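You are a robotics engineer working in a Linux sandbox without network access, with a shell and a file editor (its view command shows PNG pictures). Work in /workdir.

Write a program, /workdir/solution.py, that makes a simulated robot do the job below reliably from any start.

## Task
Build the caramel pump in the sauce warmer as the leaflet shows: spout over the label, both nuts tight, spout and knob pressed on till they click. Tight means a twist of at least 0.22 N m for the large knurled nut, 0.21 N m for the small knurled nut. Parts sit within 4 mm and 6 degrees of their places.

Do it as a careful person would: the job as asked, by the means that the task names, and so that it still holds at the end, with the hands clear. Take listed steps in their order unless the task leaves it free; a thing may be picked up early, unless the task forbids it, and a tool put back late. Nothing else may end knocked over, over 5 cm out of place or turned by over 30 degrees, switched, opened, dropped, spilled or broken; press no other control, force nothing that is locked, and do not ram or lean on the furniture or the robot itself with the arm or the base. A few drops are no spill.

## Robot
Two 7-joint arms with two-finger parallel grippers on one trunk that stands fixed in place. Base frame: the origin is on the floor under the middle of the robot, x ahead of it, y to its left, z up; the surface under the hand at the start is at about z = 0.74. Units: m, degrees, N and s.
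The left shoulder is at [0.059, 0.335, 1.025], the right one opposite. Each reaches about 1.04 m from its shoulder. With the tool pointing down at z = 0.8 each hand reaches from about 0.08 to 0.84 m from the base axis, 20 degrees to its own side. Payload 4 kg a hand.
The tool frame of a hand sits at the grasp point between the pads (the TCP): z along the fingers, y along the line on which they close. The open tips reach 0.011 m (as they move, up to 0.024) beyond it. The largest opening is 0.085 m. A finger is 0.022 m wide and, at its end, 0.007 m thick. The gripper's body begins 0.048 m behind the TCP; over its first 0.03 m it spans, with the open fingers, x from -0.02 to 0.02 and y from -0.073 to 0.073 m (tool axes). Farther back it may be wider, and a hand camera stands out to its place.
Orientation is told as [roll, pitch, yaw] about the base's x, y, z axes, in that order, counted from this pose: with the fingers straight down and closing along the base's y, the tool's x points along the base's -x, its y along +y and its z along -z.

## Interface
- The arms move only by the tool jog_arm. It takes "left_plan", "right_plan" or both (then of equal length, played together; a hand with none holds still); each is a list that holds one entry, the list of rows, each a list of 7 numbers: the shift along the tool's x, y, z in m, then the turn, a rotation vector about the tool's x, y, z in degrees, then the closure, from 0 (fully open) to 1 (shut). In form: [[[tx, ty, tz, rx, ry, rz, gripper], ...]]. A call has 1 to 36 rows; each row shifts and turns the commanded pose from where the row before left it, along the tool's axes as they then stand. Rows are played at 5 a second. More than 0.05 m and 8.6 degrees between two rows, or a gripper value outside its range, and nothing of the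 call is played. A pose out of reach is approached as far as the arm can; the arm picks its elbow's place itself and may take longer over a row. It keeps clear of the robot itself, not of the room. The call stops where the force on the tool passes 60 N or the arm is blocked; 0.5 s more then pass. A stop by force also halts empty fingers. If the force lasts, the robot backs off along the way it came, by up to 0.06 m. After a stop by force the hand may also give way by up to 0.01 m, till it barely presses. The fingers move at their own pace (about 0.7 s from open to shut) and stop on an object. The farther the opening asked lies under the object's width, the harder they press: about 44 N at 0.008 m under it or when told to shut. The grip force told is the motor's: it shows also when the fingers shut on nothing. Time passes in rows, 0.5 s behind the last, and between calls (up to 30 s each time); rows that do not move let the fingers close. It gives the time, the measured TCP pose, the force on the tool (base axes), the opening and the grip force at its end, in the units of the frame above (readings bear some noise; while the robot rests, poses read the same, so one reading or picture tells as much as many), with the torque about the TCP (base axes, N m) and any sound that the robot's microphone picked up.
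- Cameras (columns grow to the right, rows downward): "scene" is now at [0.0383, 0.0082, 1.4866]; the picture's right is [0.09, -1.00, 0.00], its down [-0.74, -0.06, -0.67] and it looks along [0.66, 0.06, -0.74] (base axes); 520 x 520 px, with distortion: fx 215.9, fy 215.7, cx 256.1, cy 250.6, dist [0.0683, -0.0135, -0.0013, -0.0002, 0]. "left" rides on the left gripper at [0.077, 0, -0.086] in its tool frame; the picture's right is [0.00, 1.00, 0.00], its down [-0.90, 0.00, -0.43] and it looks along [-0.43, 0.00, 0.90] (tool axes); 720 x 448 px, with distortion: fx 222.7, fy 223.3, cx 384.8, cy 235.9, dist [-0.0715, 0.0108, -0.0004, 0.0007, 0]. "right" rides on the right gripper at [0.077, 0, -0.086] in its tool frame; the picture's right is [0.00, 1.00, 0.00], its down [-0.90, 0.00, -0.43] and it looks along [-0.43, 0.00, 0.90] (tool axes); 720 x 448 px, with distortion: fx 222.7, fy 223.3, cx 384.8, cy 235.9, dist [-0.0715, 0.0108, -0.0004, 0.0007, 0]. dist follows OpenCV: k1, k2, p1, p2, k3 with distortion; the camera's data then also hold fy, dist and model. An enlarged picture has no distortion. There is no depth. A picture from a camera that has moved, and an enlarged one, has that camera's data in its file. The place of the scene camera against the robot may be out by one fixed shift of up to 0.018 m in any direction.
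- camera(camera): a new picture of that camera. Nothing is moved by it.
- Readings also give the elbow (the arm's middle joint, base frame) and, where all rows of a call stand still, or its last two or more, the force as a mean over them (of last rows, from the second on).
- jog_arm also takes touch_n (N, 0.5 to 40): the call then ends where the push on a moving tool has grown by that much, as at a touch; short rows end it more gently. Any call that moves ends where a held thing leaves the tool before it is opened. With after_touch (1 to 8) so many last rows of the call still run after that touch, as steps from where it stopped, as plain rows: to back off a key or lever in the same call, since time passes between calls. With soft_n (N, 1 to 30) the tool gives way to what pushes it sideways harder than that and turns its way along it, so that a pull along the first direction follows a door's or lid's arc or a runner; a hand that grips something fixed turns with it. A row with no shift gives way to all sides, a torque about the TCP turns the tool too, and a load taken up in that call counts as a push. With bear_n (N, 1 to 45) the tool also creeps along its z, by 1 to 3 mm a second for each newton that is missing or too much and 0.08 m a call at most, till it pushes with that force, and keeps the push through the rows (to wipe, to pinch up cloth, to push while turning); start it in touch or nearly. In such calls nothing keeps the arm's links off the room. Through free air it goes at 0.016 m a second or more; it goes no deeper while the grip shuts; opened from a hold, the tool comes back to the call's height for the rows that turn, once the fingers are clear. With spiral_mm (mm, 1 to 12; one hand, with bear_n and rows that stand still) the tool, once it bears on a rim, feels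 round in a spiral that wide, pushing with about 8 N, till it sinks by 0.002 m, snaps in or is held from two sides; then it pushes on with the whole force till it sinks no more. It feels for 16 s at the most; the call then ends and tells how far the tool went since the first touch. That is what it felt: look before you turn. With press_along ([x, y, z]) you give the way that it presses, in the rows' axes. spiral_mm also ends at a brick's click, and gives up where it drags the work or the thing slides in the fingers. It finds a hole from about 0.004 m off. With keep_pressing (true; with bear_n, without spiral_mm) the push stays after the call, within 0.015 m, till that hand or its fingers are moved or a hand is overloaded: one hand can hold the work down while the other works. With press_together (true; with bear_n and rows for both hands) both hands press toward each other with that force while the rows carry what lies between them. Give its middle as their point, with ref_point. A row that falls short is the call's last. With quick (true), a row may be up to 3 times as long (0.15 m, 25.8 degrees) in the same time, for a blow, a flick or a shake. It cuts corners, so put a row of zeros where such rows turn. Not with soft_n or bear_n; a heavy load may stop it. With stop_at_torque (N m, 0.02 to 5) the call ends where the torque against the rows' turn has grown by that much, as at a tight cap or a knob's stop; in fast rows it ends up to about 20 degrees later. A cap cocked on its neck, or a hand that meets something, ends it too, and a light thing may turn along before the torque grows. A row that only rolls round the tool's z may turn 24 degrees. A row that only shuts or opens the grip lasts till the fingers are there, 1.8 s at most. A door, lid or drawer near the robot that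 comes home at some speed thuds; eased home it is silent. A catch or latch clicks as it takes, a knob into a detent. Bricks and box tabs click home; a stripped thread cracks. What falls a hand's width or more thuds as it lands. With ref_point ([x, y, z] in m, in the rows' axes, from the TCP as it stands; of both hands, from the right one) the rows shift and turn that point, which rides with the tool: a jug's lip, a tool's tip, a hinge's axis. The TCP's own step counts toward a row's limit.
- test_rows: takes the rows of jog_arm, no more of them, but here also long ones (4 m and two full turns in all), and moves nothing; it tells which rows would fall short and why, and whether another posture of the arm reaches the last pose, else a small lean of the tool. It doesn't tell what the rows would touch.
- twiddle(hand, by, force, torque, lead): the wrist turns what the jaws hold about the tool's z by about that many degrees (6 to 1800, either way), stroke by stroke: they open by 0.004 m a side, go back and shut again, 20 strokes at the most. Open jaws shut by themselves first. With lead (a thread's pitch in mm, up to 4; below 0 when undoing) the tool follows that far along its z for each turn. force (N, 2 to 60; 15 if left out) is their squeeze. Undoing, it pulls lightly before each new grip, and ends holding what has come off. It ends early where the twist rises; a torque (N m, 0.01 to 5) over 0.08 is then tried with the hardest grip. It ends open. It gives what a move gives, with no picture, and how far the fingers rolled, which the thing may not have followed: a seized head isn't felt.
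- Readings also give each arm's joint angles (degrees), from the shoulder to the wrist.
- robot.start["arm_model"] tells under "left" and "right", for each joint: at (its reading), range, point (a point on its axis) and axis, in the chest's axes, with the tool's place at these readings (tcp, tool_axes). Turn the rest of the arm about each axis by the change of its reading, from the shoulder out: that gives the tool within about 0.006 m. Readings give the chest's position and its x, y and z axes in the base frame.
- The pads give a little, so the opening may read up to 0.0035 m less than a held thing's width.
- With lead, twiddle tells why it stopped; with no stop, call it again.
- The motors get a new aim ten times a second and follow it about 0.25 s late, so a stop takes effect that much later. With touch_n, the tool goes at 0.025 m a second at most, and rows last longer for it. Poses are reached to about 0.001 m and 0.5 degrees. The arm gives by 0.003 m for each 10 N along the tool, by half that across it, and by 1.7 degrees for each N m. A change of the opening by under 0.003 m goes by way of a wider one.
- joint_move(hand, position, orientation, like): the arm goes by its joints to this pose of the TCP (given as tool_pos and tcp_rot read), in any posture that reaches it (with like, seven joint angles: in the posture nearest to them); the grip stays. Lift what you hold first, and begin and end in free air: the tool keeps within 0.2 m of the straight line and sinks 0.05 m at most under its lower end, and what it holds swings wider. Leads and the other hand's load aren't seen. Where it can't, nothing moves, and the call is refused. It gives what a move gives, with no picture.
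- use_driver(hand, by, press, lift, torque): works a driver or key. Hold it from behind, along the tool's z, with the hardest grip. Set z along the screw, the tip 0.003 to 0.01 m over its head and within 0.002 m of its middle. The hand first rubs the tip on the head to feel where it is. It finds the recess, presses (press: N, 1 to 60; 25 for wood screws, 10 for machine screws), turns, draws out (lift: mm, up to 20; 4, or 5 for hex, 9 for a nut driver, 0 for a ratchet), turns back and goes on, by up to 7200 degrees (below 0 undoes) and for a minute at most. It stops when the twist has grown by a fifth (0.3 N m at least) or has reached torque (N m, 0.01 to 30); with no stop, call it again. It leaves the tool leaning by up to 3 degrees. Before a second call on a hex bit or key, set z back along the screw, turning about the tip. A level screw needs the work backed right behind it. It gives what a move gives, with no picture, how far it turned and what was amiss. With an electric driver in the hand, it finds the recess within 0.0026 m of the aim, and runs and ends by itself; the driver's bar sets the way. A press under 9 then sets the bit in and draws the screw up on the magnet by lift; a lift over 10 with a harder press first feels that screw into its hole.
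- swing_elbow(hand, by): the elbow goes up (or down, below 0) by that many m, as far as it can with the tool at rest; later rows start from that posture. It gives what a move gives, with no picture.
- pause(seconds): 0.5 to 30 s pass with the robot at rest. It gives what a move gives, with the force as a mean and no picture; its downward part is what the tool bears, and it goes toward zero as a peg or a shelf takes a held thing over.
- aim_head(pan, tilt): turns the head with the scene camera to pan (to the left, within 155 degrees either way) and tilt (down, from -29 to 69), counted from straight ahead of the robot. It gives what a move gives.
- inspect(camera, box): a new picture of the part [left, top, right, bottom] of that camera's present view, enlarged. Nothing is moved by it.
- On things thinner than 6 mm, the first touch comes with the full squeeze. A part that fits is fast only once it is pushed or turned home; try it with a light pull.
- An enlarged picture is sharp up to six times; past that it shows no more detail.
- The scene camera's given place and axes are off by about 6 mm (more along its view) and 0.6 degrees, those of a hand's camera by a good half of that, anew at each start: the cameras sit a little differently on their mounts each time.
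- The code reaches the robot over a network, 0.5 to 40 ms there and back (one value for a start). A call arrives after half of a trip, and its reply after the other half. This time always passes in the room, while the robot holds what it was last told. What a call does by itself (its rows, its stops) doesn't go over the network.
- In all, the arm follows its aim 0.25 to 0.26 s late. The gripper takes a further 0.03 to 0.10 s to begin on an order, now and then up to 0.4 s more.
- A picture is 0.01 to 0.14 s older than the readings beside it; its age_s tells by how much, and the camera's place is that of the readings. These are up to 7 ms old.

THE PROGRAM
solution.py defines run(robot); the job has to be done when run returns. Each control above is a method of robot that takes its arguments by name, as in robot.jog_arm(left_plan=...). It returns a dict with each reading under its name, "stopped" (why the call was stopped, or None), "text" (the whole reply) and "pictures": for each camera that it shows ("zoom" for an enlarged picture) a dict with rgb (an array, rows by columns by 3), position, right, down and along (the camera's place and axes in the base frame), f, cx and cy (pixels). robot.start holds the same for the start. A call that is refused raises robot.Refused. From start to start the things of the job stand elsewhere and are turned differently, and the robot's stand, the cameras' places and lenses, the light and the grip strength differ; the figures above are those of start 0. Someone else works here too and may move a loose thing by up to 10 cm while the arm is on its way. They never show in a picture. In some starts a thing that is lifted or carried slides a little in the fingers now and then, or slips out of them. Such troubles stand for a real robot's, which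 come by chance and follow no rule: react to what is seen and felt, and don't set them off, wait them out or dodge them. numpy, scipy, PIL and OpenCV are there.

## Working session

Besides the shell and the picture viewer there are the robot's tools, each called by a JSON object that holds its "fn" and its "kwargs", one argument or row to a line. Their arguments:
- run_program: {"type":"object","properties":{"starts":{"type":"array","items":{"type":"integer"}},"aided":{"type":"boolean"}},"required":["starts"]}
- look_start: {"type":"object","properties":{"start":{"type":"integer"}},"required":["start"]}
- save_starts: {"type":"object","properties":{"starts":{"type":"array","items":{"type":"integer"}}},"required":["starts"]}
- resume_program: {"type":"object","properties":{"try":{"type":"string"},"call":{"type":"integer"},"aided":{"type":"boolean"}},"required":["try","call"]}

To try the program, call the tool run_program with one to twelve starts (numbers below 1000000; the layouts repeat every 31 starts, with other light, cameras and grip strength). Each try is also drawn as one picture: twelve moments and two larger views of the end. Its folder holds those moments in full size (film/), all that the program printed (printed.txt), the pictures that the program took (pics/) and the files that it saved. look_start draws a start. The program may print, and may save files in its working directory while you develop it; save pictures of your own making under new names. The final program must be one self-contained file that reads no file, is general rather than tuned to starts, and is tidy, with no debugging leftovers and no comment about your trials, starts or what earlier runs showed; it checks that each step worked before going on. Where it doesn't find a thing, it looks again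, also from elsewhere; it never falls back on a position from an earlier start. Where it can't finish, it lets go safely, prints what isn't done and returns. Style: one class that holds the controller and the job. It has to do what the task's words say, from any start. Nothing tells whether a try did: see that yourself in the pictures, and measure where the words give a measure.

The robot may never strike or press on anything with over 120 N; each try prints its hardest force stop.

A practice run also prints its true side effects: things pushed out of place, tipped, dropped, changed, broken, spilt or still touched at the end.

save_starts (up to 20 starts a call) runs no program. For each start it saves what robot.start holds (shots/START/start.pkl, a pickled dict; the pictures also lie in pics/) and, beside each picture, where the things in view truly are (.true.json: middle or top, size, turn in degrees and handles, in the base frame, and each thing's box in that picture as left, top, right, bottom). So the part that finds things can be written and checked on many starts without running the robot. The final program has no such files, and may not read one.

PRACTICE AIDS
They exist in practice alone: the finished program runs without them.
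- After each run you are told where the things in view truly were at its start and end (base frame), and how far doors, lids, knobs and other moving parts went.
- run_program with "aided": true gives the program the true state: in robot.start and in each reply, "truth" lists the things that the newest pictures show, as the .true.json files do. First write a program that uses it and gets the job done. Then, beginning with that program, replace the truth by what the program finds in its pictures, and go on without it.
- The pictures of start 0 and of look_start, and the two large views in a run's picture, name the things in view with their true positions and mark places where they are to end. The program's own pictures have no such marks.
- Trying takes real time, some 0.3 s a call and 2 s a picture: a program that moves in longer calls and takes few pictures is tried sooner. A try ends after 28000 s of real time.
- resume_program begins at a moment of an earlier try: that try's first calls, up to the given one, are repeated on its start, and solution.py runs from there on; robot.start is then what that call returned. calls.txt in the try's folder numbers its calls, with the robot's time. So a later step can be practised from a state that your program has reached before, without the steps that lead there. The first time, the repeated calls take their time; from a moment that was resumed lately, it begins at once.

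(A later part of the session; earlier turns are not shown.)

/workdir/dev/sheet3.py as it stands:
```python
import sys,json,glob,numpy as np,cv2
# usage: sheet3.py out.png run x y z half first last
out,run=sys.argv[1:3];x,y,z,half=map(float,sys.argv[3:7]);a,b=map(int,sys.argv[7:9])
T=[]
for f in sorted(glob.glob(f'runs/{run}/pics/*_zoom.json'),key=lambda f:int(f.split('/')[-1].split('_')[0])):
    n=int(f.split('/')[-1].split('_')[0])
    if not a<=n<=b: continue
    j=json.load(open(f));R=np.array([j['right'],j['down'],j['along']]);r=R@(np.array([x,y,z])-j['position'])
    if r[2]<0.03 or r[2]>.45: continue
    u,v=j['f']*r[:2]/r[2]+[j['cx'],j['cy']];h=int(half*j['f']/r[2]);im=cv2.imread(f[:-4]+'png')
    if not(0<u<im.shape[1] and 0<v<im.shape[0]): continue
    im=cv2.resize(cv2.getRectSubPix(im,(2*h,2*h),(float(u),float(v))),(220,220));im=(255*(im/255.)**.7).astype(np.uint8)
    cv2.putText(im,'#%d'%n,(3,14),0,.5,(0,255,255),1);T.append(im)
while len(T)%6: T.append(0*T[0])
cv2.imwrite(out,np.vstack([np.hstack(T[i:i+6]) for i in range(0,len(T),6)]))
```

View /workdir/v/s041b.png

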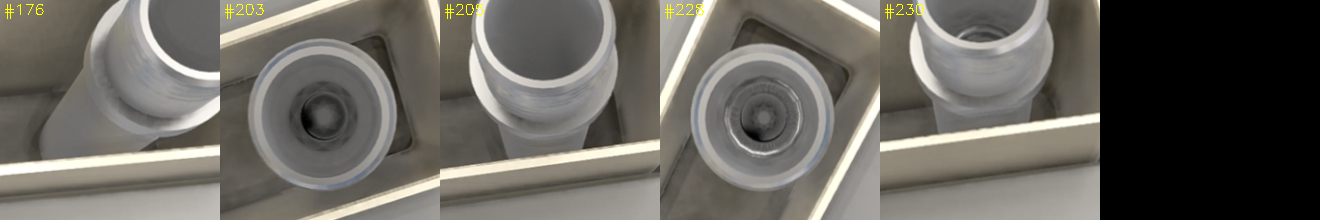

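{"fn": "run_program", "kwargs": {
  "starts": [349,350,351,352,353,354,355]
}}

```text
start 349: the program ran to its end; ended at 1073 s after 502 calls; force stops 0; side effects: none; picture: runs/042_start349/film.png
truly, at the start (base frame, m): sauce well middle [0.766, 0.148, 0.787], turned -180.0 degrees; pump body middle [0.461, 0.141, 0.796], turned 110.0 degrees; large valve ball middle [0.479, 0.06, 0.749], turned -29.0 degrees; small valve ball middle [0.62, -0.129, 0.746], turned -167.0 degrees; pump spring middle [0.429, -0.381, 0.752], turned -87.0 degrees; pump plunger middle [0.645, -0.207, 0.784], turned 15.0 degrees; pump cover middle [0.617, 0.276, 0.745], turned 52.0 degrees; portion collar middle [0.702, -0.29, 0.746], turned 71.0 degrees; portion collar middle [0.715, -0.171, 0.746], turned 167.0 degrees; large knurled nut middle [0.57, -0.169, 0.749], turned 97.0 degrees; small knurled nut middle [0.879, -0.115, 0.749], turned -73.0 degrees; pump spout middle [0.431, -0.184, 0.752], turned 3.0 degrees; brown pump knob middle [0.662, -0.351, 0.752], turned 55.0 degrees; drying board middle [0.485, -0.275, 0.753], turned -87.0 degrees
truly, at the end (base frame, m): sauce well middle [0.659, -0.01, 0.799], turned -90.0 degrees; pump body middle [0.659, -0.009, 0.812], turned -90.0 degrees; large valve ball middle [0.687, -0.008, 0.775], turned -60.0 degrees; pump spring middle [0.687, -0.008, 0.813], turned -84.0 degrees; pump plunger middle [0.687, -0.009, 0.885], turned 30.0 degrees; pump cover middle [0.658, -0.009, 0.852], turned -89.0 degrees; portion collar middle [0.687, -0.009, 0.893], turned 86.0 degrees; portion collar middle [0.687, -0.009, 0.881], turned 87.0 degrees; large knurled nut middle [0.687, -0.009, 0.866],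 turned 112.0 degrees; small knurled nut middle [0.623, -0.009, 0.866], turned -39.0 degrees; pump spout middle [0.583, -0.009, 0.888], turned -90.0 degrees; brown pump knob middle [0.687, -0.008, 0.93], turned 83.0 degrees
The spring slipped out of the fingers.
The first collar slipped out of the fingers.
The first collar does not sit in its place.
The pump is built.

start 350: the program ran to its end; ended at 958 s after 456 calls; force stops 0; side effects: none; picture: runs/042_start350/film.png
truly, at the start (base frame, m): sauce well middle [0.38, -0.149, 0.787], turned 136.0 degrees; pump body middle [0.626, 0.102, 0.796], turned -135.0 degrees; large valve ball middle [0.461, -0.249, 0.749], turned 60.0 degrees; small valve ball middle [0.352, -0.545, 0.746], turned -41.0 degrees; pump spring middle [0.626, -0.313, 0.767], turned -175.0 degrees; pump plunger middle [0.762, -0.176, 0.784], turned 89.0 degrees; pump cover middle [0.437, 0.173, 0.745], turned 55.0 degrees; portion collar middle [0.766, -0.391, 0.746], turned -31.0 degrees; portion collar middle [0.734, -0.438, 0.746], turned -86.0 degrees; large knurled nut middle [0.709, -0.309, 0.749], turned -99.0 degrees; small knurled nut middle [0.445, -0.309, 0.749], turned 96.0 degrees; pump spout middle [0.603, -0.406, 0.749], turned 125.0 degrees; brown pump knob middle [0.82, -0.485, 0.752], turned 50.0 degrees; drying board middle [0.525, -0.425, 0.753], turned -90.0 degrees; leaflet middle [0.865, 0.074, 0.873], turned -97.0 degrees
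truly, at the end (base frame, m): sauce well middle [0.611, -0.161, 0.799], turned 90.0 degrees; pump body middle [0.611, -0.161, 0.812], turned -89.0 degrees; large valve ball middle [0.639, -0.162, 0.775], turned 45.0 degrees; small valve ball middle [0.575, -0.163, 0.772], turned -13.0 degrees; pump spring middle [0.639, -0.162, 0.813], turned -144.0 degrees; pump plunger middle [0.639, -0.162, 0.885], turned 106.0 degrees; pump cover middle [0.611, -0.161, 0.852], turned -90.0 degrees; portion collar middle [0.639, -0.162, 0.881], turned -10.0 degrees; portion collar middle [0.638, -0.162, 0.893], turned -38.0 degrees; large knurled nut middle [0.639, -0.161, 0.866], turned -95.0 degrees; small knurled nut middle [0.575, -0.162, 0.866], turned 66.0 degrees; pump spout middle [0.535, -0.161, 0.888], turned -90.0 degrees; brown pump knob middle [0.639, -0.162, 0.93], turned 80.0 degrees; red tape gun middle [0.418, 0.794, 0.769], turned -70.0 degrees; drying board middle [0.525, -0.425, 0.753], turned -90.0 degrees; shipping label middle [0.605, 0.85, 0.815], turned -90.0 degrees
The pump is built.

start 351: the program ran to its end; ended at 962 s after 443 calls; force stops 0; side effects: none; picture: runs/042_start351/film.png
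truly, at the start (base frame, m): sauce well middle [0.6, 0.053, 0.787], turned -106.0 degrees; pump body middle [0.429, 0.098, 0.796], turned -97.0 degrees; large valve ball middle [0.674, -0.266, 0.749], turned 139.0 degrees; small valve ball middle [0.516, -0.113, 0.746], turned 36.0 degrees; pump spring middle [0.45, -0.381, 0.767], turned -126.0 degrees; pump plunger middle [0.456, -0.262, 0.784], turned 13.0 degrees; pump cover middle [0.578, 0.315, 0.745], turned 44.0 degrees; portion collar middle [0.791, -0.498, 0.746], turned -158.0 degrees; portion collar middle [0.838, -0.244, 0.746], turned -112.0 degrees; large knurled nut middle [0.73, -0.488, 0.749], turned -164.0 degrees; small knurled nut middle [0.926, -0.221, 0.749], turned -152.0 degrees; pump spout middle [0.756, -0.271, 0.749], turned 170.0 degrees; brown pump knob middle [0.661, -0.351, 0.752], turned -99.0 degrees; drying board middle [0.575, -0.375, 0.753], turned -90.0 degrees; leaflet middle [0.838, 0.158, 0.873], turned -101.0 degrees
truly, at the end (base frame, m): sauce well middle [0.66, -0.11, 0.799], turned -91.0 degrees; pump body middle [0.66, -0.109, 0.812], turned -92.0 degrees; large valve ball middle [0.689, -0.11, 0.775], turned 164.0 degrees; small valve ball middle [0.624, -0.108, 0.772], turned 70.0 degrees; pump spring middle [0.688, -0.11, 0.813], turned -92.0 degrees; pump plunger middle [0.689, -0.11, 0.885], turned 72.0 degrees; pump cover middle [0.661, -0.109, 0.852], turned -91.0 degrees; portion collar middle [0.689, -0.11, 0.881], turned -115.0 degrees; portion collar middle [0.688, -0.11, 0.893], turned -117.0 degrees; large knurled nut middle [0.688, -0.11, 0.866], turned -180.0 degrees; small knurled nut middle [0.624, -0.108, 0.866], turned 178.0 degrees; pump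 spout middle [0.585, -0.109, 0.888], turned -89.0 degrees; brown pump knob middle [0.689, -0.11, 0.93], turned -78.0 degrees; red tape gun middle [0.467, 0.845, 0.769], turned -70.0 degrees; drying board middle [0.575, -0.375, 0.753], turned -90.0 degrees
The large nut is no longer seen where it was.
The pump is built.

start 352: the program ran to its end; ended at 984 s after 465 calls; force stops 0; side effects: none; picture: runs/042_start352/film.png
truly, at the start (base frame, m): sauce well middle [0.6, 0.066, 0.787], turned 99.0 degrees; pump body middle [0.541, 0.188, 0.796], turned 13.0 degrees; large valve ball middle [0.799, -0.44, 0.749], turned 163.0 degrees; small valve ball middle [0.451, -0.033, 0.746], turned 123.0 degrees; pump spring middle [0.833, -0.233, 0.767], turned 127.0 degrees; pump plunger middle [0.667, -0.36, 0.784], turned -140.0 degrees; pump cover middle [0.515, 0.357, 0.745], turned -96.0 degrees; portion collar middle [0.578, -0.154, 0.746], turned -60.0 degrees; portion collar middle [0.487, -0.401, 0.746], turned -159.0 degrees; large knurled nut middle [0.431, -0.26, 0.749], turned 124.0 degrees; small knurled nut middle [0.679, -0.432, 0.749], turned 117.0 degrees; pump spout middle [0.848, -0.389, 0.749], turned -59.0 degrees; brown pump knob middle [0.732, -0.231, 0.752], turned 94.0 degrees; drying board middle [0.575, -0.325, 0.753], turned -90.0 degrees
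truly, at the end (base frame, m): sauce well middle [0.659, -0.06, 0.799], turned 89.0 degrees; pump body middle [0.659, -0.06, 0.812], turned -92.0 degrees; large valve ball middle [0.687, -0.06, 0.775], turned -112.0 degrees; small valve ball middle [0.623, -0.058, 0.772], turned 64.0 degrees; pump plunger middle [0.687, -0.06, 0.885], turned -112.0 degrees; pump cover middle [0.659, -0.059, 0.852], turned -92.0 degrees; portion collar middle [0.687, -0.06, 0.881], turned -100.0 degrees; portion collar middle [0.688, -0.06, 0.893], turned -168.0 degrees; large knurled nut middle [0.687, -0.06, 0.866], turned 1.0 degrees; small knurled nut middle [0.623, -0.058, 0.866], turned 146.0 degrees; pump spout middle [0.583, -0.059, 0.888], turned -90.0 degrees; brown pump knob middle [0.687, -0.06, 0.93], turned 111.0 degrees; red tape gun middle [0.467, 0.895, 0.769], turned -70.0 degrees; drying board middle [0.575, -0.325, 0.753], turned -90.0 degrees
The pump is built.

start 353: the program ran to its end; ended at 1252 s after 595 calls; force stops 0; side effects: none; picture: runs/042_start353/film.png
truly, at the start (base frame, m): sauce well middle [0.439, 0.171, 0.787], turned -140.0 degrees; pump body middle [0.684, 0.209, 0.796], turned 6.0 degrees; large valve ball middle [0.45, 0.051, 0.749], turned -127.0 degrees; small valve ball middle [0.608, -0.07, 0.746], turned -153.0 degrees; pump spring middle [0.508, -0.122, 0.775], turned -128.0 degrees; pump plunger middle [0.423, -0.138, 0.784], turned -9.0 degrees; pump cover middle [0.528, 0.327, 0.745], turned 86.0 degrees; portion collar middle [0.784, -0.083, 0.746], turned -49.0 degrees; portion collar middle [0.661, -0.156, 0.746], turned -132.0 degrees; large knurled nut middle [0.641, -0.087, 0.749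], turned 61.0 degrees; small knurled nut middle [0.519, -0.046, 0.749], turned -167.0 degrees; pump spout middle [0.458, -0.455, 0.749], turned 24.0 degrees; brown pump knob middle [0.754, -0.344, 0.752], turned -177.0 degrees; drying board middle [0.536, -0.226, 0.753], turned -90.0 degrees
truly, at the end (base frame, m): sauce well middle [0.609, 0.04, 0.799], turned -91.0 degrees; pump body middle [0.609, 0.04, 0.812], turned -92.0 degrees; large valve ball middle [0.637, 0.039, 0.775], turned 148.0 degrees; pump spring middle [0.637, 0.04, 0.813], turned -129.0 degrees; pump plunger middle [0.637, 0.039, 0.885], turned -61.0 degrees; pump cover middle [0.608, 0.04, 0.852], turned -91.0 degrees; portion collar middle [0.638, 0.039, 0.893], turned -39.0 degrees; portion collar middle [0.637, 0.039, 0.881], turned 142.0 degrees; large knurled nut middle [0.637, 0.039, 0.866], turned 86.0 degrees; small knurled nut middle [0.573, 0.041, 0.866], turned -135.0 degrees; pump spout middle [0.533, 0.041, 0.888], turned -89.0 degrees; brown pump knob middle [0.754, -0.344, 0.752], turned -177.0 degrees
The first collar did not go in.
The first collar does not sit in its place.
The first collar does not sit in its place.
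Stopped: the first collar was not found. Not done: first collar, second collar, knob.

start 354: the program ran to its end; ended at 1077 s after 507 calls; force stops 0; side effects: none; picture: runs/042_start354/film.png
truly, at the start (base frame, m): sauce well middle [0.636, 0.262, 0.787], turned 89.0 degrees; pump body middle [0.462, 0.196, 0.796], turned -158.0 degrees; large valve ball middle [0.475, 0.002, 0.749], turned -122.0 degrees; small valve ball middle [0.589, -0.272, 0.746], turned 162.0 degrees; pump spring middle [0.57, -0.022, 0.767], turned -65.0 degrees; pump plunger middle [0.48, -0.163, 0.792], turned -95.0 degrees; pump cover middle [0.56, 0.465, 0.745], turned -143.0 degrees; portion collar middle [0.531, 0.06, 0.746], turned -67.0 degrees; portion collar middle [0.45, 0.022, 0.746], turned 89.0 degrees; large knurled nut middle [0.793, -0.07, 0.749], turned -13.0 degrees; small knurled nut middle [0.782, 0.044, 0.749], turned 56.0 degrees; pump spout middle [0.869, -0.224, 0.749], turned 34.0 degrees; brown pump knob middle [0.706, 0.027, 0.752], turned 123.0 degrees; drying board middle [0.462, -0.147, 0.753], turned -80.0 degrees
truly, at the end (base frame, m): sauce well middle [0.61, 0.14, 0.799], turned 91.0 degrees; pump body middle [0.61, 0.14, 0.812], turned -88.0 degrees; large valve ball middle [0.638, 0.142, 0.775], turned 100.0 degrees; small valve ball middle [0.574, 0.139, 0.772], turned -145.0 degrees; pump spring middle [0.638, 0.141, 0.813], turned -48.0 degrees; pump plunger middle [0.638, 0.141, 0.885], turned -57.0 degrees; pump cover middle [0.61, 0.14, 0.852], turned -88.0 degrees; portion collar middle [0.638, 0.142, 0.893], turned -90.0 degrees; portion collar middle [0.638, 0.141, 0.881], turned 87.0 degrees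; large knurled nut middle [0.638, 0.141, 0.866], turned 24.0 degrees; small knurled nut middle [0.574, 0.139, 0.866], turned 46.0 degrees; pump spout middle [0.535, 0.139, 0.888], turned -90.0 degrees; brown pump knob middle [0.638, 0.141, 0.93], turned 163.0 degrees; green pop mould middle [0.567, -0.805, 0.79], turned -90.0 degrees; orange pop mould middle [0.567, -0.865, 0.79], turned -90.0 degrees; pink pop mould middle [0.653, -0.805, 0.79], turned -90.0 degrees
The first collar did not go in.
The pump is built.

start 355: the program ran to its end; ended at 1044 s after 496 calls; force stops 0; side effects: none; picture: runs/042_start355/film.png
truly, at the start (base frame, m): sauce well middle [0.394, -0.076, 0.787], turned -118.0 degrees; pump body middle [0.665, 0.231, 0.796], turned 166.0 degrees; large valve ball middle [0.657, -0.069, 0.761], turned 60.0 degrees; small valve ball middle [0.589, -0.231, 0.746], turned -99.0 degrees; pump spring middle [0.816, -0.297, 0.767], turned -176.0 degrees; pump plunger middle [0.789, -0.218, 0.784], turned -174.0 degrees; pump cover middle [0.487, 0.367, 0.745], turned -50.0 degrees; portion collar middle [0.429, -0.228, 0.746], turned -82.0 degrees; portion collar middle [0.753, -0.408, 0.746], turned -132.0 degrees; large knurled nut middle [0.859, -0.095, 0.749], turned -150.0 degrees; small knurled nut middle [0.593, -0.529, 0.749], turned -34.0 degrees; pump spout middle [0.692, -0.204, 0.749], turned -148.0 degrees; brown pump knob middle [0.641, -0.372, 0.752], turned 34.0 degrees; drying board middle [0.525, -0.325, 0.753], turned -90.0 degrees
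truly, at the end (base frame, m): sauce well middle [0.609, -0.059, 0.799], turned -89.0 degrees; pump body middle [0.608, -0.059, 0.812], turned -89.0 degrees; large valve ball middle [0.636, -0.059, 0.775], turned -57.0 degrees; small valve ball middle [0.572, -0.06, 0.772], turned -72.0 degrees; pump spring middle [0.637, -0.058, 0.813], turned -161.0 degrees; pump plunger middle [0.637, -0.058, 0.885], turned -145.0 degrees; pump cover middle [0.608, -0.059, 0.852], turned -89.0 degrees; portion collar middle [0.637, -0.058, 0.881], turned -54.0 degrees; portion collar middle [0.637, -0.058, 0.893], turned -98.0 degrees; large knurled nut middle [0.636, -0.059, 0.866], turned -149.0 degrees; small knurled nut middle [0.572, -0.059, 0.866], turned -30.0 degrees; pump spout middle [0.533, -0.06, 0.888], turned -89.0 degrees; brown pump knob middle [0.637, -0.058, 0.93], turned 63.0 degrees; red tape gun middle [0.417, 0.895, 0.769], turned -70.0 degrees; drying board middle [0.525, -0.325, 0.753], turned -90.0 degrees
The large ball cannot be taken where it lies.
The pump is built.
```

```bash
cd /workdir; tail -190 runs/042_start353/calls.txt | grep -v jog_arm | tr '\n' ';'; python dev/sheet3.py v/s042.png 042_start353 0.637 0.039 0.89 0.045 440 700; sed -n 20,50p solution.py; sed -n 461,492p solution.py; grep -n "    def " solution.py | tr '\n' ' ' | tr -s ' '
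```

```text
407 905.5 s inspect;429 935.4 s inspect;431 939.5 s inspect;449 965.7 s inspect;451 968.8 s inspect;453 972.8 s inspect;455 976.5 s inspect;457 981.0 s inspect;459 985.6 s inspect;461 990.1 s inspect;463 994.1 s inspect;465 997.8 s inspect;467 1002.1 s inspect;470 1018.8 s joint_move;472 1020.9 s inspect;474 1023.7 s inspect;476 1026.2 s inspect;478 1029.5 s inspect;480 1032.1 s inspect;482 1034.8 s inspect;485 1041.3 s inspect;487 1044.0 s inspect;489 1046.5 s inspect;491 1049.8 s inspect;493 1052.4 s inspect;495 1055.1 s inspect;497 1064.7 s inspect;499 1069.3 s inspect;501 1073.9 s inspect;516 1094.1 s inspect;518 1097.3 s inspect;520 1101.2 s inspect;522 1102.8 s inspect;524 1106.5 s inspect;526 1110.8 s inspect;528 1120.9 s inspect;530 1124.7 s inspect;532 1128.8 s inspect;535 1140.9 s joint_move;537 1143.0 s inspect;539 1145.8 s inspect;541 1148.3 s inspect;543 1151.6 s inspect;545 1154.2 s inspect;547 1156.9 s inspect;550 1165.0 s joint_move;552 1167.6 s inspect;554 1170.3 s inspect;556 1172.8 s inspect;558 1176.2 s inspect;560 1178.7 s inspect;562 1181.4 s inspect;565 1198.4 s inspect;567 1200.8 s inspect;569 1206.3 s inspect;571 1209.1 s inspect;573 1211.6 s inspect;575 1215.0 s inspect;577 1217.5 s inspect;579 1220.2 s inspect;582 1227.1 s inspect;584 1229.8 s inspect;586 1232.6 s inspect;588 1235.9 s inspect;590 1238.4 s inspect;592 1241.2 s inspect;595 1251.8 s joint_move;X, Y, Z = np.eye(3)

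# The robot.
HANDS = ('left', 'right')
SIDE = {'left': 1, 'right': -1}
SHOULDER = np.array([0.06, 0.33, 1.025])
UPPER_ARM, FOREARM, WRIST_TO_TCP = 0.4208, 0.3143, 0.3095
JOINT_LIMITS = np.array([[-100, -30, -1, 9, -130, 15, -150], [75, 115, 1, 135, 130, 112, 150]])
FULL_OPENING = 0.085
FINGERS_DOWN = np.diag([-1.0, 1.0, -1.0])

# The table: its height, its millimetre map and the part of it that is searched.
TABLE = 0.74
MAP_CORNER, MAP_CELLS = np.array([0.1, -0.9]), (1100, 1700)
WORK_AREA = np.array([[0.27, -0.76], [1.03, 0.62]])

# Things that others may lie on, parts that are hard to see, and those that are stood up first.
SUPPORTS = ('warmer', 'drying board', 'cover', 'well', 'first collar', 'second collar')
BALLS = ('large ball', 'small ball')
SLENDER = ('spout', 'plunger', 'spring')
STOOD_FIRST = ('well', 'body', 'small nut', 'large nut', 'knob')

# The scale of the search and the pixels across a thing at its coarsest, the grades of a sighting,
# the play (mm and degrees) of a thing that lies askew, and what the planner charges for each move.
PIXELS_PER_METRE, COARSE_PIXELS = 1500, 55
PLAIN, SURE, LIKELY, FAINT = 0.67, 0.55, 0.38, 0.15
ANY_PLAY = 2, 2, 1.5, 3, 3, 3
RELAY_COST = 5


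# ---------------------------------------------------------------------------------- geometry
def fitting(part, base, offset, entry, release, seat, pushes=(5, 7, 7), pressed=False):
    return SimpleNamespace(part=part, base=base, offset=offset * MM, entry=TABLE + entry * MM,
                           release=TABLE + release * MM, seat=TABLE + seat * MM, pushes=pushes,
                           pressed=pressed)


# The leaflet: each part, what it goes on and how far along that, the heights of its foot over
# the table where it enters, where it is let go and where it ends, and the pushes (N) it may get.
STEPS = [fitting('well', 'warmer', 0, 80, 12, 12),
         fitting('body', 'well', 0, 106, 16, 16),
         fitting('small ball', 'body', SMALL_TUBE, 129, 129, 25),
         fitting('large ball', 'body', LARGE_TUBE, 129, 129, 26),
         fitting('spring', 'body', LARGE_TUBE, 129, 101, 46),
         fitting('plunger', 'body', LARGE_TUBE, 129, 101, 101, (5,)),
         fitting('cover', 'body', 0, 129, 120, 107),
         fitting('small nut', 'body', SMALL_TUBE, 129, 124, 124),
         fitting('large nut', 'body', LARGE_TUBE, 129, 124, 124),
         fitting('spout', 'small nut', 0, 135, 115, 115, (5, 8, 14, 20), pressed=True),
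         fitting('first collar', 'plunger', 0, 189, 172, 135),
         fitting('second collar', 'plunger', 0, 189, 172, 147),
         fitting('knob', 'plunger', 0, 189, 178, 178, (5, 8, 14, 20), pressed=True)]
NUDGES = 1.1 * MM * np.array([(0, 0, 0), (1, 1, 0), (-1, -1, 0), (1, -1, 0), (-1, 1, 0)])
OVER_THE_ROD = ('cover', 'large nut')
# Parts that end deep in a tube: how far from the axis they glint, the tube's bore, and the least
# brightness of the glint against the tube's wall.
GLINTS = {'small ball': (1.5, 8.3, 0.35), 'large ball': (1.5, 13.7, 0.45),
          'spring': (10.6, 13.7, 1.15)}
# A nut's height once it is down, the twist asked for (N m, well over the least) and its pitch (mm).
NUT_TIGHT, NUT_TORQUE, NUT_PITCH = TABLE + 117 * MM, 0.3, 2.4
TILTS = np.r_[-165:-60:15, -60:60:10, 60:181:15]


571: def __init__(self, robot): 591: def call(self, control, **arguments): 599: def pose(self, hand): 603: def gap(self, hand): 606: def arm(self, hand): 609: def follow(self, hand, poses, step=0.04, still=0, **options): 633: def check_hold(self, hand): 643: def settle(self, hand, goal, tolerance=0.0006): 655: def set_fingers(self, hand, opening): 659: def joints(self, hand, poses): 681: def least_bend(joints): 688: def height_map(self, margin, without=()): 704: def clearance(heights, points): 711: def finger_points(opening): 714: def route(self, hand, goal, margin): 762: def needs_reset(self, hand): 768: def travel(self, hand, goal): 784: def park(self, hand, afresh=False): 798: def snap(self, hand, points, margin=0.03): 814: def view(self, hand, picture, distance): 826: def reduced(view, scale): 835: def camera(self, view): 838: def project(self, view, points): 845: def brightness(self, view, points): 852: def shades(rgb): 857: def balance(self, hand, views): 864: def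 find_table(self, views): 874: def inside_table(self, spots): 878: def maps(self, view): 902: def others(self, thing): 906: def obstacles(self, thing): 909: def cover(self, view, hulls): 917: def explain(self, view, wanted): 943: def unhidden(self, thing, view, points): 953: def visible_edges(self, thing, pose, view): 963: def rate(self, thing, poses, views, samples=None): 1006: def merit(tally): 1012: def edge_offsets(self, view, pixels, normals, reach): 1031: def fit(self, thing, pose, views, play, reach=2 * MM, pivot=None, calibrate=False): 1069: def resting_play(pose): 1074: def hint(view, thing, colour): 1081: def search(self, thing, views, rests=None, near=None): 1125: def lead(self, thing, pose, views): 1137: def shaken(self, thing, poses, scale, leans): 1144: def leaning(self, thing, pose, views): 1156: def rate_in_each(self, thing, poses, views, samples=None): 1163: def coarse(self, thing, views, sharpness=1): 1170: def strewn(self, thing, views): 1186: def askew(self, thing, poses, views): 1206: def look(self, hand, points, distance=0.2, slope=0, bearing=0, margin=0.04): 1227: def look_either(self, points, *where, **how): 1229: def far(hand): 1239: def overview(self, shift=0.0): 1252: def take_stock(self, names, views): 1267: def calibrate(self, views): 1287: def find_label(self, views): 1302: def survey(self): 1328: def compare_balls(self): 1344: def study(self, thing, pose): 1376: def way_up(self, thing, pose, view): 1387: def propped(self, thing): 1395: def leans(thing, pose): 1399: def pump_views(self, points, distance, margin, sides=(55,)): 1411: def find_lodged(self, thing, guess): 1433: def sightings(self, thing): 1438: def studies(leads): 1462: def locate(self, thing): 1481: def strain(self, hand, poses): 1491: def misgiving(self, hand, poses): 1497: def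 stop(self, thing, choices, pose, rise, reach=None): 1515: def lies_square(self, thing): 1520: def check_room(self, stop, choices, maps): 1537: def room_maps(self, thing): 1542: def free_spots(self, thing): 1553: def choices(thing): 1573: def unsteadiness(thing, choices): 1579: def plan(self, thing, goal=None, rise=0.0): 1629: def ways_out(self, thing): 1641: def touches(self, thing): 1662: def plan_drag(self, thing): 1691: def pick(self, thing, move): 1734: def tell_balls_apart(self, thing, width): 1743: def share_seen(self, thing, pose, view): 1748: def tool_for(self, pose, height): 1752: def held_height(self, hand): 1755: def sink(self, hand, pose, height, step, touch): 1759: def let_go(self, move): 1766: def set_down(self, move, pose): 1777: def bear(self, hand, force, rows, path=()): 1782: def drag(self, thing): 1799: def insert(self, move, step): 1819: def lower(self, hand, step, pose): 1845: def carry(self, thing, move, step): 1859: def bring(self, thing, step=None): 1879: def rod_tip(self): 1882: def threshold(self, step): 1886: def seat(self, step): 1898: def clear(self, support): 1910: def review(self, step, height, put=True): 1938: def refit(self, base, views): 1953: def near_seat(self, step): 1959: def shows_in_tube(self, step, view): 1965: def brightest(radii, height): 1973: def tighten(self, step): 1978: def upright(tools): 2012: def install(self, step): 2027: def build(self): 
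```

View /workdir/v/s042.png

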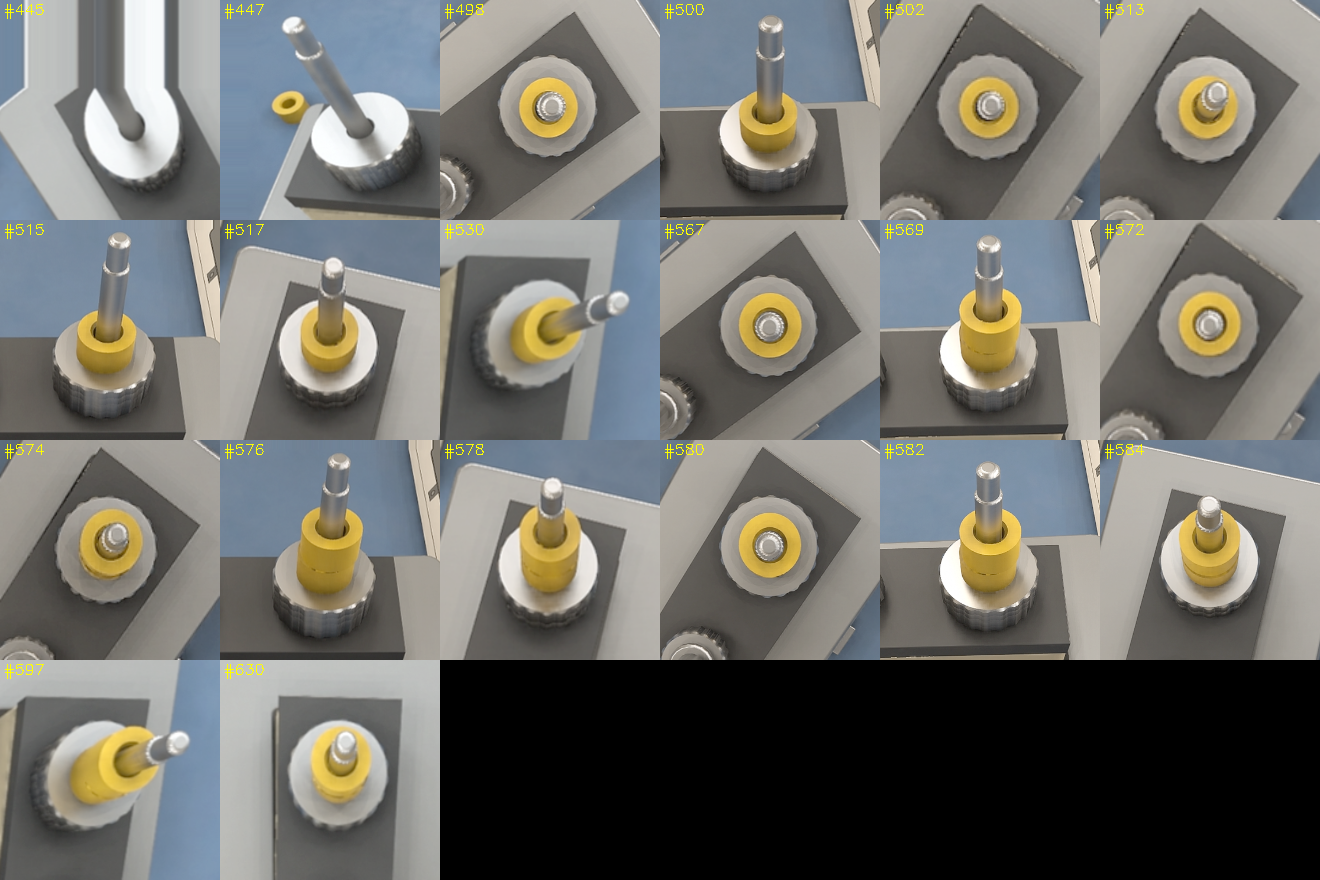

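```bash
cd /workdir; sed -n 351,357p solution.py; sed -n 571,600p solution.py; sed -n 798,863p solution.py; sed -n 878,1068p solution.py; sed -n 1399,1480p solution.py; ls dev
```

```text
def collar(name):
    return model(name, [post(12, 0, 12, 'yellow'), post(6.75, -0.1, 12.1)],
                 [drum(12, 0, 12), ring(6.75, 0), ring(6.75, 12)],
                 ((0, 0, 6), 'yellow'), ANY_WAY_UP[:2], ROUND, True,
                 [site((0, 0, 6), 24, (4, 2.5, 1), offsets=ASIDE), endwise(12)])


    def __init__(self, robot):
        self.robot = robot
        self.readings = robot.start
        self.aim = {hand: self.pose(hand) for hand in HANDS}
        self.opening = dict.fromkeys(HANDS, FULL_OPENING)
        self.lens = {hand: robot.start['pictures'][hand] for hand in HANDS}
        self.mount_error = {hand: np.eye(4) for hand in HANDS}
        self.hand_points = np.vstack([surface(solid, 0.016) for solid in HAND_SOLIDS])
        self.cast = {}
        self.table_sides = None
        self.things = {thing.name: thing for thing in catalogue()}
        self.built = []
        self.failed_grasps = []
        self.held = None
        self.active = None
        self.snapped = False
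        self.chance = np.random.default_rng(0)

    # ------------------------------------------------------------------------------ moving

    def call(self, control, **arguments):
        """Work one of the robot's controls; keep its readings, and note if a part clicks home."""
        reply = getattr(self.robot, control)(**arguments)
        if 'left_tool_pos' in reply:
            self.readings = reply
        self.snapped |= any(sound in str(reply.get('heard')) for sound in ('snap', 'click'))
        return reply

    def pose(self, hand):
        rotation = Rotation.from_euler('xyz', self.readings[f'{hand}_tcp_rot'], degrees=True)
    def snap(self, hand, points, margin=0.03):
        """An enlarged picture of these points from where the hand is."""
        lens = self.lens[hand]
        rays = place(np.linalg.inv(self.pose(hand) @ CAMERA_MOUNT), points)
        flat = np.clip(rays[:, :2] / np.maximum(rays[:, 2:], 0.01), -1.5, 1.5)
        square = dot(flat, flat)[:, None]
        pixels = flat * (1 + lens['dist'][0] * square + lens['dist'][1] * square ** 2) * lens['f']
        pixels += [lens['cx'], lens['cy']]
        distance, limits = norm(rays.mean(0)), np.array(lens['rgb'].shape[1::-1])
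        half = np.ptp(pixels, axis=0) / 2 + margin / distance * lens['f']
        half = np.clip(half, [64, 40], limits / 2)
        middle = np.clip((pixels.min(0) + pixels.max(0)) / 2, half, limits - half)
        area = np.r_[middle - half, middle + half].astype(int).tolist()
        picture = self.call('inspect', camera=hand, box=area)['pictures']['zoom']
        return self.view(hand, picture, distance)

    def view(self, hand, picture, distance):
        """A picture with its camera, and a copy at the scale at which things are searched for."""
        axes = np.transpose([picture[key] for key in ('right', 'down', 'along')])
        view = SimpleNamespace(
            hand=hand, mount=frame(picture['position'], Rotation.from_matrix(axes).as_matrix()),
            sharp=np.ascontiguousarray(picture['rgb']), zoom=1, focal=picture['f'],
            centre=np.array([picture['cx'], picture['cy']]), scale=picture['f'] / distance,
            own=moved(finger_solids(self.gap(hand)) + HAND_SOLIDS[:1], self.pose(hand)),
            of_pump=False)
        return self.reduced(view, PIXELS_PER_METRE)

    @staticmethod
    def reduced(view, scale):
        """The same view with at most so many pixels to the metre."""
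        factor = max(1, view.scale / scale)
        zoom = view.zoom * factor
        rgb = cv2.resize(view.sharp, None, fx=1 / zoom, fy=1 / zoom, interpolation=cv2.INTER_AREA)
        changes = dict(rgb=rgb, zoom=zoom, focal=view.focal / factor, scale=view.scale / factor,
                       centre=(view.centre + 0.5) / factor - 0.5, maps=None, explained=set())
        return SimpleNamespace(**{**vars(view), **changes})

    def camera(self, view):
        return view.mount @ self.mount_error[view.hand]

    def project(self, view, points):
        """Pixels of points in the base frame, and whether they lie in the picture."""
        camera = self.camera(view)
        rays = (points - camera[:3, 3]) @ camera[:3, :3]
        pixels = view.focal * rays[..., :2] / np.maximum(rays[..., 2:], 0.01) + view.centre
        return pixels, ((pixels > 3) & (pixels < np.array(view.rgb.shape[1::-1]) - 4)).all(-1)

    def brightness(self, view, points):
        """The grey values at a table of points."""
        grey = cv2.GaussianBlur(np.float32(view.sharp).mean(2), (0, 0), 1)
        pixels = np.float32((self.project(view, points)[0] + 0.5) * view.zoom - 0.5)
        return cv2.remap(grey, pixels, None, cv2.INTER_LINEAR)

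    @staticmethod
    def shades(rgb):
        """A picture in the three logarithms by which colours are told."""
        logs = np.log(cv2.GaussianBlur(rgb.astype(np.float32), (0, 0), 0.8) + 6)
        return logs @ np.float32([[1, 0, 1 / 3], [-1, -1, 1 / 3], [0, 1, 1 / 3]])

    def balance(self, hand, views):
        """Learn a camera's colour cast from the table, which fills most of these views."""
        shades = np.vstack([self.shades(view.rgb[::6, ::6]).reshape(-1, 3) for view in views])
        blue = shades[:, 1] - shades[:, 0]
        table = np.median(shades[blue > np.median(blue)], 0)
        self.cast[hand] = np.float32(table - COLOURS['table'][0])

    def maps(self, view):
        """For each pixel, 0 to 200: how well it fits each colour and each direction of an edge."""
        if view.maps is None:
            shades = self.shades(view.rgb) - self.cast[view.hand]
            fits = [np.maximum(likeness(shades, *usual),
                               likeness(shades, *BLEACHED[name]) if name in BLEACHED else 0)
                    for name, usual in COLOURS.items()]
            grey = cv2.GaussianBlur(np.float32(view.rgb).mean(2), (0, 0), 0.8)
            shades[..., 2] = 0.7 * (shades[..., 2] - np.log(290 - grey))
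            span = 2 * int(0.003 * view.scale) + 1
            disc = cv2.getStructuringElement(cv2.MORPH_ELLIPSE, (span, span))
            glint = cv2.morphologyEx(np.ascontiguousarray(shades[..., 2]), cv2.MORPH_TOPHAT, disc)
            other = 1 - fits[0]
            fits += [other, cv2.dilate(np.clip(glint / 0.3 - 0.3, 0, 1) * other, disc)]
            fits[0] = np.maximum(fits[0], view.of_pump)
            dx, dy = (cv2.Sobel(shades, -1, *order, scale=1 / 8) for order in ((1, 0), (0, 1)))
            tensor = dot(dy, dy) - dot(dx, dx), -2 * dot(dx, dy), dot(dx, dx) + dot(dy, dy)
            even, odd, power = (cv2.GaussianBlur(layer, (0, 0), 1.3) for layer in tensor)
            doubles = np.arange(DIRECTIONS, dtype=np.float32) * 2 * np.pi / DIRECTIONS
            fits += [0.5 + (even * np.cos(double) + odd * np.sin(double)) / (2 * power + 0.002)
                     for double in doubles]
            view.maps = (200 * np.clip(fits, 0, 1)).astype(np.uint8)
        return view.maps

    def others(self, thing):
        return [other for other in self.things.values()
                if other is not thing and other.pose is not None]

    def obstacles(self, thing):
        return [solid for other in self.others(thing) for solid in moved(other.solids, other.pose)]

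    def cover(self, view, hulls):
        """The part of a view that these convex things take up."""
        covered = np.zeros(view.rgb.shape[:2], np.uint8)
        for hull in hulls:
            pixels = np.clip(self.project(view, hull)[0], -9999, 9999)
            cv2.fillConvexPoly(covered, cv2.convexHull(pixels.astype(np.int32)), 1)
        return covered

    def explain(self, view, wanted):
        """Make what is known to be in a view count as background, and wipe out its edges."""
        known = {other.name for other in self.others(wanted)} | {'fingers'}
        if not view.explained <= known:
            view.maps, view.explained = None, set()
        maps = self.maps(view)
        for name in known - view.explained:
            thing = self.things.get(name)
            solids = moved(thing.solids, thing.pose) if thing else view.own[:-1]
            hulls = [surface(solid, 1) for solid in solids]
            covered = cv2.dilate(self.cover(view, hulls), np.ones((7, 7)))
            of_pump = view.of_pump and name in ('warmer', *self.built)
            traced = 0 * covered if of_pump else covered.copy()
            if (of_pump or name in SUPPORTS) and covered.any():
                tops = [hull[hull[:, 2] > hull[:, 2].max() - 2 * MM] for hull in hulls]
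                traced &= 1 - cv2.dilate(self.cover(view, tops), np.ones((11, 11)))
                points, tangents = self.visible_edges(thing, thing.pose, view)
                reach = tangents * max(0.002, thing.size / 40)
                strokes = np.stack([points - reach, points + reach], 1)
                for ends in self.project(view, strokes)[0].astype(int):
                    cv2.line(traced, *ends.tolist(), 1, 3)
            maps[0, covered > 0] = 200
            maps[EDGE:, traced > 0] = 100
            maps[CHANNELS.index('shiny'), traced > 0] //= 2
        view.explained = known

    def unhidden(self, thing, view, points):
        """Which points lie in the picture and behind neither the fingers nor another thing."""
        eye, middle = self.camera(view)[:3, 3], points.reshape(-1, 3).mean(0)
        solids = list(view.own)
        for other in self.others(thing):
            offset, sight = centre_of(other, other.pose) - eye, unit(middle - eye)
            if norm(offset - dot(offset, sight) * sight) < 0.7 * (other.size + thing.size):
                solids += moved(other.solids, other.pose)
        return self.project(view, points)[1] & (first_hit(solids, eye, points, 0.4 * MM)[1] > 1)

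    def visible_edges(self, thing, pose, view):
        """The edge points of a thing in this pose that a view can show, and their directions."""
        if not self.project(view, place(pose, thing.edges[:, :3]))[1].any():
            return np.zeros((2, 0, 3))
        points, shown = outline(thing, place(np.linalg.inv(pose), self.camera(view)[None, :3, 3]))
        points, tangents = place(pose, points[0]), thing.edges[:, 3:6] @ pose[:3, :3].T
        shown = shown[0] & self.unhidden(thing, view, points)
        shown &= norm(np.cross(tangents, unit(points - self.camera(view)[:3, 3]))) > 0.25
        return points[shown], tangents[shown]

    def rate(self, thing, poses, views, samples=None):
        """How well a thing's edges and colours at each pose agree with the views, from 0 to 1;
        roughly, if only so many samples are to be used."""
        if thing.sketches is None:
            all_round = thing.centre + 0.35 * SIGHT_LINES
            thing.sketches = [part[:, :150] for part in templates(thing, all_round)]
        tallies, best = np.zeros((2, 3, len(poses))), np.zeros(len(poses))
        centres = centre_of(thing, poses)
        for view in views:
            camera, (pixels, _) = self.camera(view), self.project(view, centres)
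            reach = 0.4 * thing.size * view.focal / norm(centres - camera[:3, 3])
            half = np.array(view.rgb.shape[1::-1]) / 2
            chosen = np.flatnonzero((np.abs(pixels - half) < half + reach[:, None]).all(1))
            if not len(chosen):
                continue
            local = np.float32(np.linalg.inv(camera) @ poses[chosen])
            eyes = -np.einsum('ni,nij->nj', local[:, :3, 3], local[:, :3, :3])
            if samples:
                sight = ((eyes - thing.centre) @ SIGHT_LINES.T).argmax(1)
                points, tangents, channels = (part[sight, :samples] for part in thing.sketches)
            else:
                points, tangents, channels = templates(thing, eyes)
            axes, origins = local[:, :3, :3], local[:, :3, 3:]
            x, y, z = np.swapaxes(axes @ np.swapaxes(points, 1, 2) + origins, 0, 1)
            dx, dy, dz = np.swapaxes(axes @ np.swapaxes(tangents, 1, 2), 0, 1)
            bearing = np.arctan2(dy - dz * y / z, dx - dz * x / z)
            bearing = np.rint(bearing * (DIRECTIONS / np.pi)).astype(int)
            u = (view.focal * x / z + float(view.centre[0] + 0.5)).astype(int)
            v = (view.focal * y / z + float(view.centre[1] + 0.5)).astype(int)
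            inside = (u > 0) & (u < 2 * half[0]) & (v > 0) & (v < 2 * half[1])
            if not samples:
                inside &= self.unhidden(thing, view, place(poses[chosen], points))
            coloured = (channels > 0) & (channels < EDGE)
            kinds = np.float32([channels == EDGE, coloured, channels == 0])
            layers = channels + (channels == EDGE) * (bearing % DIRECTIONS)
            answers = np.float32(self.maps(view)[layers, v * inside, u * inside] * inside) / 200
            tally = np.array([dot(kinds, answers), dot(kinds, np.float32(inside))])
            tally /= np.maximum(kinds.sum(2), 1)
            tallies[..., chosen] += tally
            best[chosen] = np.maximum(best[chosen], self.merit(tally) * (tally[1, 0] > 0.8))
        return np.maximum(self.merit(tallies), best) if samples else self.merit(tallies)

    @staticmethod
    def merit(tally):
        """One rating from the answers of a thing's edges, its colours and the table around it."""
        edges, colour, around = tally[0] / np.maximum(tally[1], 1e-6)
        seen = np.minimum(1, tally[1, 0] / 0.5)
        return seen * (0.2 + 0.8 * np.maximum(2 * edges - 1, 0)) * colour * (0.4 + 0.6 * around)

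    def edge_offsets(self, view, pixels, normals, reach):
        """How far along its normal the nearest strong edge is from each pixel, and how strong."""
        pixels, reach = (pixels + 0.5) * view.zoom - 0.5, reach * view.zoom
        steps = np.arange(-int(2 * reach), int(2 * reach) + 1) / 2
        across = normals[:, None, None] * steps[:, None, None]
        tangents = normals[:, ::-1] * [1, -1]
        along = tangents[:, None, None] * np.arange(-2, 3)[:, None] * 1.3 * view.zoom
        where = np.float32(pixels[:, None, None] + across + along).reshape(len(pixels), -1, 2)
        profile = cv2.remap(view.sharp, where, None, cv2.INTER_LINEAR,
                            borderMode=cv2.BORDER_REPLICATE)
        profile = np.log(profile.reshape(len(pixels), len(steps), -1, 3).mean(2) + 20)
        slope = norm(gaussian_filter1d(profile, 1.6, axis=1, order=1, mode='nearest')) * 2
        before, peak, after = slope[:, :-2], slope[:, 1:-1], slope[:, 2:]
        merit = (peak >= before) * (peak > after) * peak * np.exp(-1.2 * (steps[1:-1] / reach) ** 2)
        pick = np.arange(len(pixels)), merit.argmax(1)
        shift = (before - after)[pick] / np.minimum(2 * (before - 2 * peak + after)[pick], -1e-9)
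        offset = steps[1:-1][pick[1]] + np.clip(shift, -1, 1) / 2
        return offset / view.zoom, merit[pick] / (merit[pick] + 0.03)

    def fit(self, thing, pose, views, play, reach=2 * MM, pivot=None, calibrate=False):
        """Draw a thing's edges onto those in the views.  The play says how far it may shift (mm)
        and turn (degrees): a row of six, or of six for each of several ways."""
        play = np.diag(play) if np.ndim(play) == 1 else np.array(play)
        play = play * np.repeat([MM, np.pi / 180], 3)
        pivot = place(pose, (thing.centre if pivot is None else pivot)[None])[0]
        gone = np.zeros(len(play) + 6)
        hand, start, start_error = views[0].hand, pose, self.mount_error[views[0].hand]
        mount_play = calibrate * np.repeat([3 * MM, 0.008], 3)
        for share in (1, 1, 0.6, 0.6, 0.4, 0.4):
            rows, offsets, weights = [np.eye(len(gone))], [-gone], [np.ones(len(gone))]
            for view in views:
                points, tangents = self.visible_edges(thing, pose, view)
                if len(points) < 4:
                    continue
                camera, pixels = self.camera(view), self.project(view, points)[0]
                ahead = self.project(view, points + 1e-4 * tangents)[0]
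                normals = unit(ahead - pixels)[:, ::-1] * [1, -1]
                depth = (points - camera[:3, 3]) @ camera[:3, 2]
                window = max(2.5 / view.zoom, share * reach * view.focal / depth.mean())
                offset, strength = self.edge_offsets(view, pixels, normals, window)
                pull = np.c_[normals * view.focal, -dot(normals, pixels - view.centre)]
                pull /= depth[:, None]
                rays, push = (points - camera[:3, 3]) @ camera[:3, :3], pull @ camera[:3, :3].T
                rows.append(np.c_[np.c_[push, np.cross(points - pivot, push)] @ play.T,
                                  -np.c_[pull, np.cross(rays, pull)] * mount_play])
                offsets.append(offset)
                noise = 0.7 / view.zoom + 0.5 * MM * view.focal / depth.mean()
                weights.append(strength / (1 + (2.5 * offset / window) ** 2) / noise ** 2)
            root = np.sqrt(np.concatenate(weights))
            gone += np.linalg.lstsq(np.vstack(rows) * root[:, None],
                                    np.concatenate(offsets) * root, rcond=None)[0]
            motion, error = gone[:-6] @ play, gone[-6:] * mount_play
            pose = frame(pivot + motion[:3], turn(np.degrees(motion[3:]))) @ frame(-pivot) @ start
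            self.mount_error[hand] = start_error @ frame(error[:3], turn(np.degrees(error[3:])))
        return pose

    @staticmethod
    def pump_views(self, points, distance, margin, sides=(55,)):
        """Views of a place on the pump from above and from these sides; a part need not have the
        table around it there."""
        angles_of_view = [(0, 0)] + [(40, bearing) for bearing in sides]
        views = sum((self.look_either(points, distance, *angle, margin=margin)
                     for angle in angles_of_view), [])
        if not views:
            raise RuntimeError('no hand gets a view of the pump')
        for view in views:
            view.of_pump = True
        return views

    def find_lodged(self, thing, guess):
        """Look for a part that is caught on the pump, from afar and then from close by.  The pump's
        own edges hide some of its outline, so a likely sighting counts as a sure one there, but
        only until the fingers have missed it."""
        top = place(self.things['warmer'].pose, grid((-1, 1), (-1, 1), (1, 1.6)) * WARMER_TOP)
        views = self.pump_views(top, 0.3, 0.5 * thing.size, (55, -40))
        poses = self.strewn(thing, views)
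        if guess is not None:
            poses = np.vstack([poses, self.shaken(thing, np.array([guess] * 8000), 1.3, 13)])
        leads = self.askew(thing, poses, views)
        if leads[0].rating < 2 * FAINT:
            return None
        thing.pose = leads[0].pose
        points = place(thing.pose, thing.points)
        views = self.pump_views(points, 0.17 + 0.5 * thing.size, 0.04, (55, -40))
        best = self.askew(thing, np.array([lead.pose for lead in leads]), views)[0]
        if best.rating < LIKELY:
            return None
        best.views = views
        best.rating = min(best.rating * SURE / LIKELY, SURE if thing.misses else 1)
        return best

    def sightings(self, thing):
        """Close looks for a thing: where it was, near there, on the pump if it fell there, and
        then anywhere."""
        tried, guess = [], thing.pose

        def studies(leads):
            for pose in (lead.pose for lead in leads if lead.rating > FAINT):
                if all(norm(centre_of(thing, pose) - earlier) > 0.008 for earlier in tried):
                    tried.append(centre_of(thing, pose))
                    yield self.study(thing, pose)

        if guess is not None:
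            thing.last_seen = centre_of(thing, guess)
            if not thing.lodged:
                tried.append(thing.last_seen)
                yield self.study(thing, guess)
        if thing.last_seen is not None:
            area = thing.last_seen * [1, 1, 0] + grid((-0.13, 0.13), (-0.13, 0.13), [TABLE])
            yield from studies(self.search(thing, self.look_either(area, 0.4))[:2])
        if (thing.dropped or thing.lodged) and thing.name not in BALLS:
            if norm((thing.last_seen - self.things['warmer'].pose[:3, 3])[:2]) < 0.18:
                yield self.find_lodged(thing, guess)
        yield from studies(thing.leads[:4])
        for shift in (0.07, -0.07):
            fixed = 'warmer', 'leaflet', *self.built
            loose = [name for name in self.things if name not in fixed]
            self.take_stock(loose, self.overview(shift))
            yield from studies(thing.leads[:6])

    def locate(self, thing):
        """Make sure of where a loose thing lies. A doubtful sighting counts only when no better
        one turns up."""
        at_rest = not (thing.dropped or thing.lodged)
        best, enough = None, min(thing.enough, 0.8 * thing.usual) if at_rest else thing.enough
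        for lead in self.sightings(thing):
            thing.pose = None
            if lead and (best is None or lead.rating > best.rating):
                best = lead
            if best and best.rating > enough:
                break
        if best is None:
            thing.pose = None
            raise RuntimeError(f'the {thing.name} was not found')
        thing.pose, thing.views, thing.usual, thing.leads = best.pose, best.views, best.rating, []
        thing.dropped, thing.lodged = False, best.views[0].of_pump

    # ---------------------------------------------------------------------------- planning

an.sh
b1.py
b2.py
b3.py
ba0.py
ba1.py
ba2.py
col.py
col2.py
crop.py
data.py
elb.py
final_036.py
final_038.py
final_040.py
g1.py
g2.py
geo.py
h1.py
h2.py
lay.py
layouts.pkl
lg.sh
lib0.py
lib1.py
lib2.py
lib3.py
lib4.py
log.py
mk.sh
mock.py
mont.py
mount0.npy
p1.py
p2.py
p3.py
p4.py
pk.py
reg.py
rs.py
sheet.py
sheet2.py
sheet3.py
side.py
side2.py
side3.py
slips.py
sp.py
src_038
src_040
src_before_askew
src_before_doubt
src_before_wrap
sub.py
sum.py
t1.py
t2.py
t3.py
top.py
u1.py
u2.py
u3.py
u4.py
u5.py
u6.py
u7.py
v1.py
v2.py
v3.py
w1.py
w10.py
w2.py
w3.py
w4.py
w5.py
w6.py
w7.py
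w8.py
w9.py
x1.py
x2.py
x3.py
x4.py
x5.py
x6.py
x7.py
y1.py
y2.py
y3.py
y4.py
y5.py
y6.py
y7.py
```

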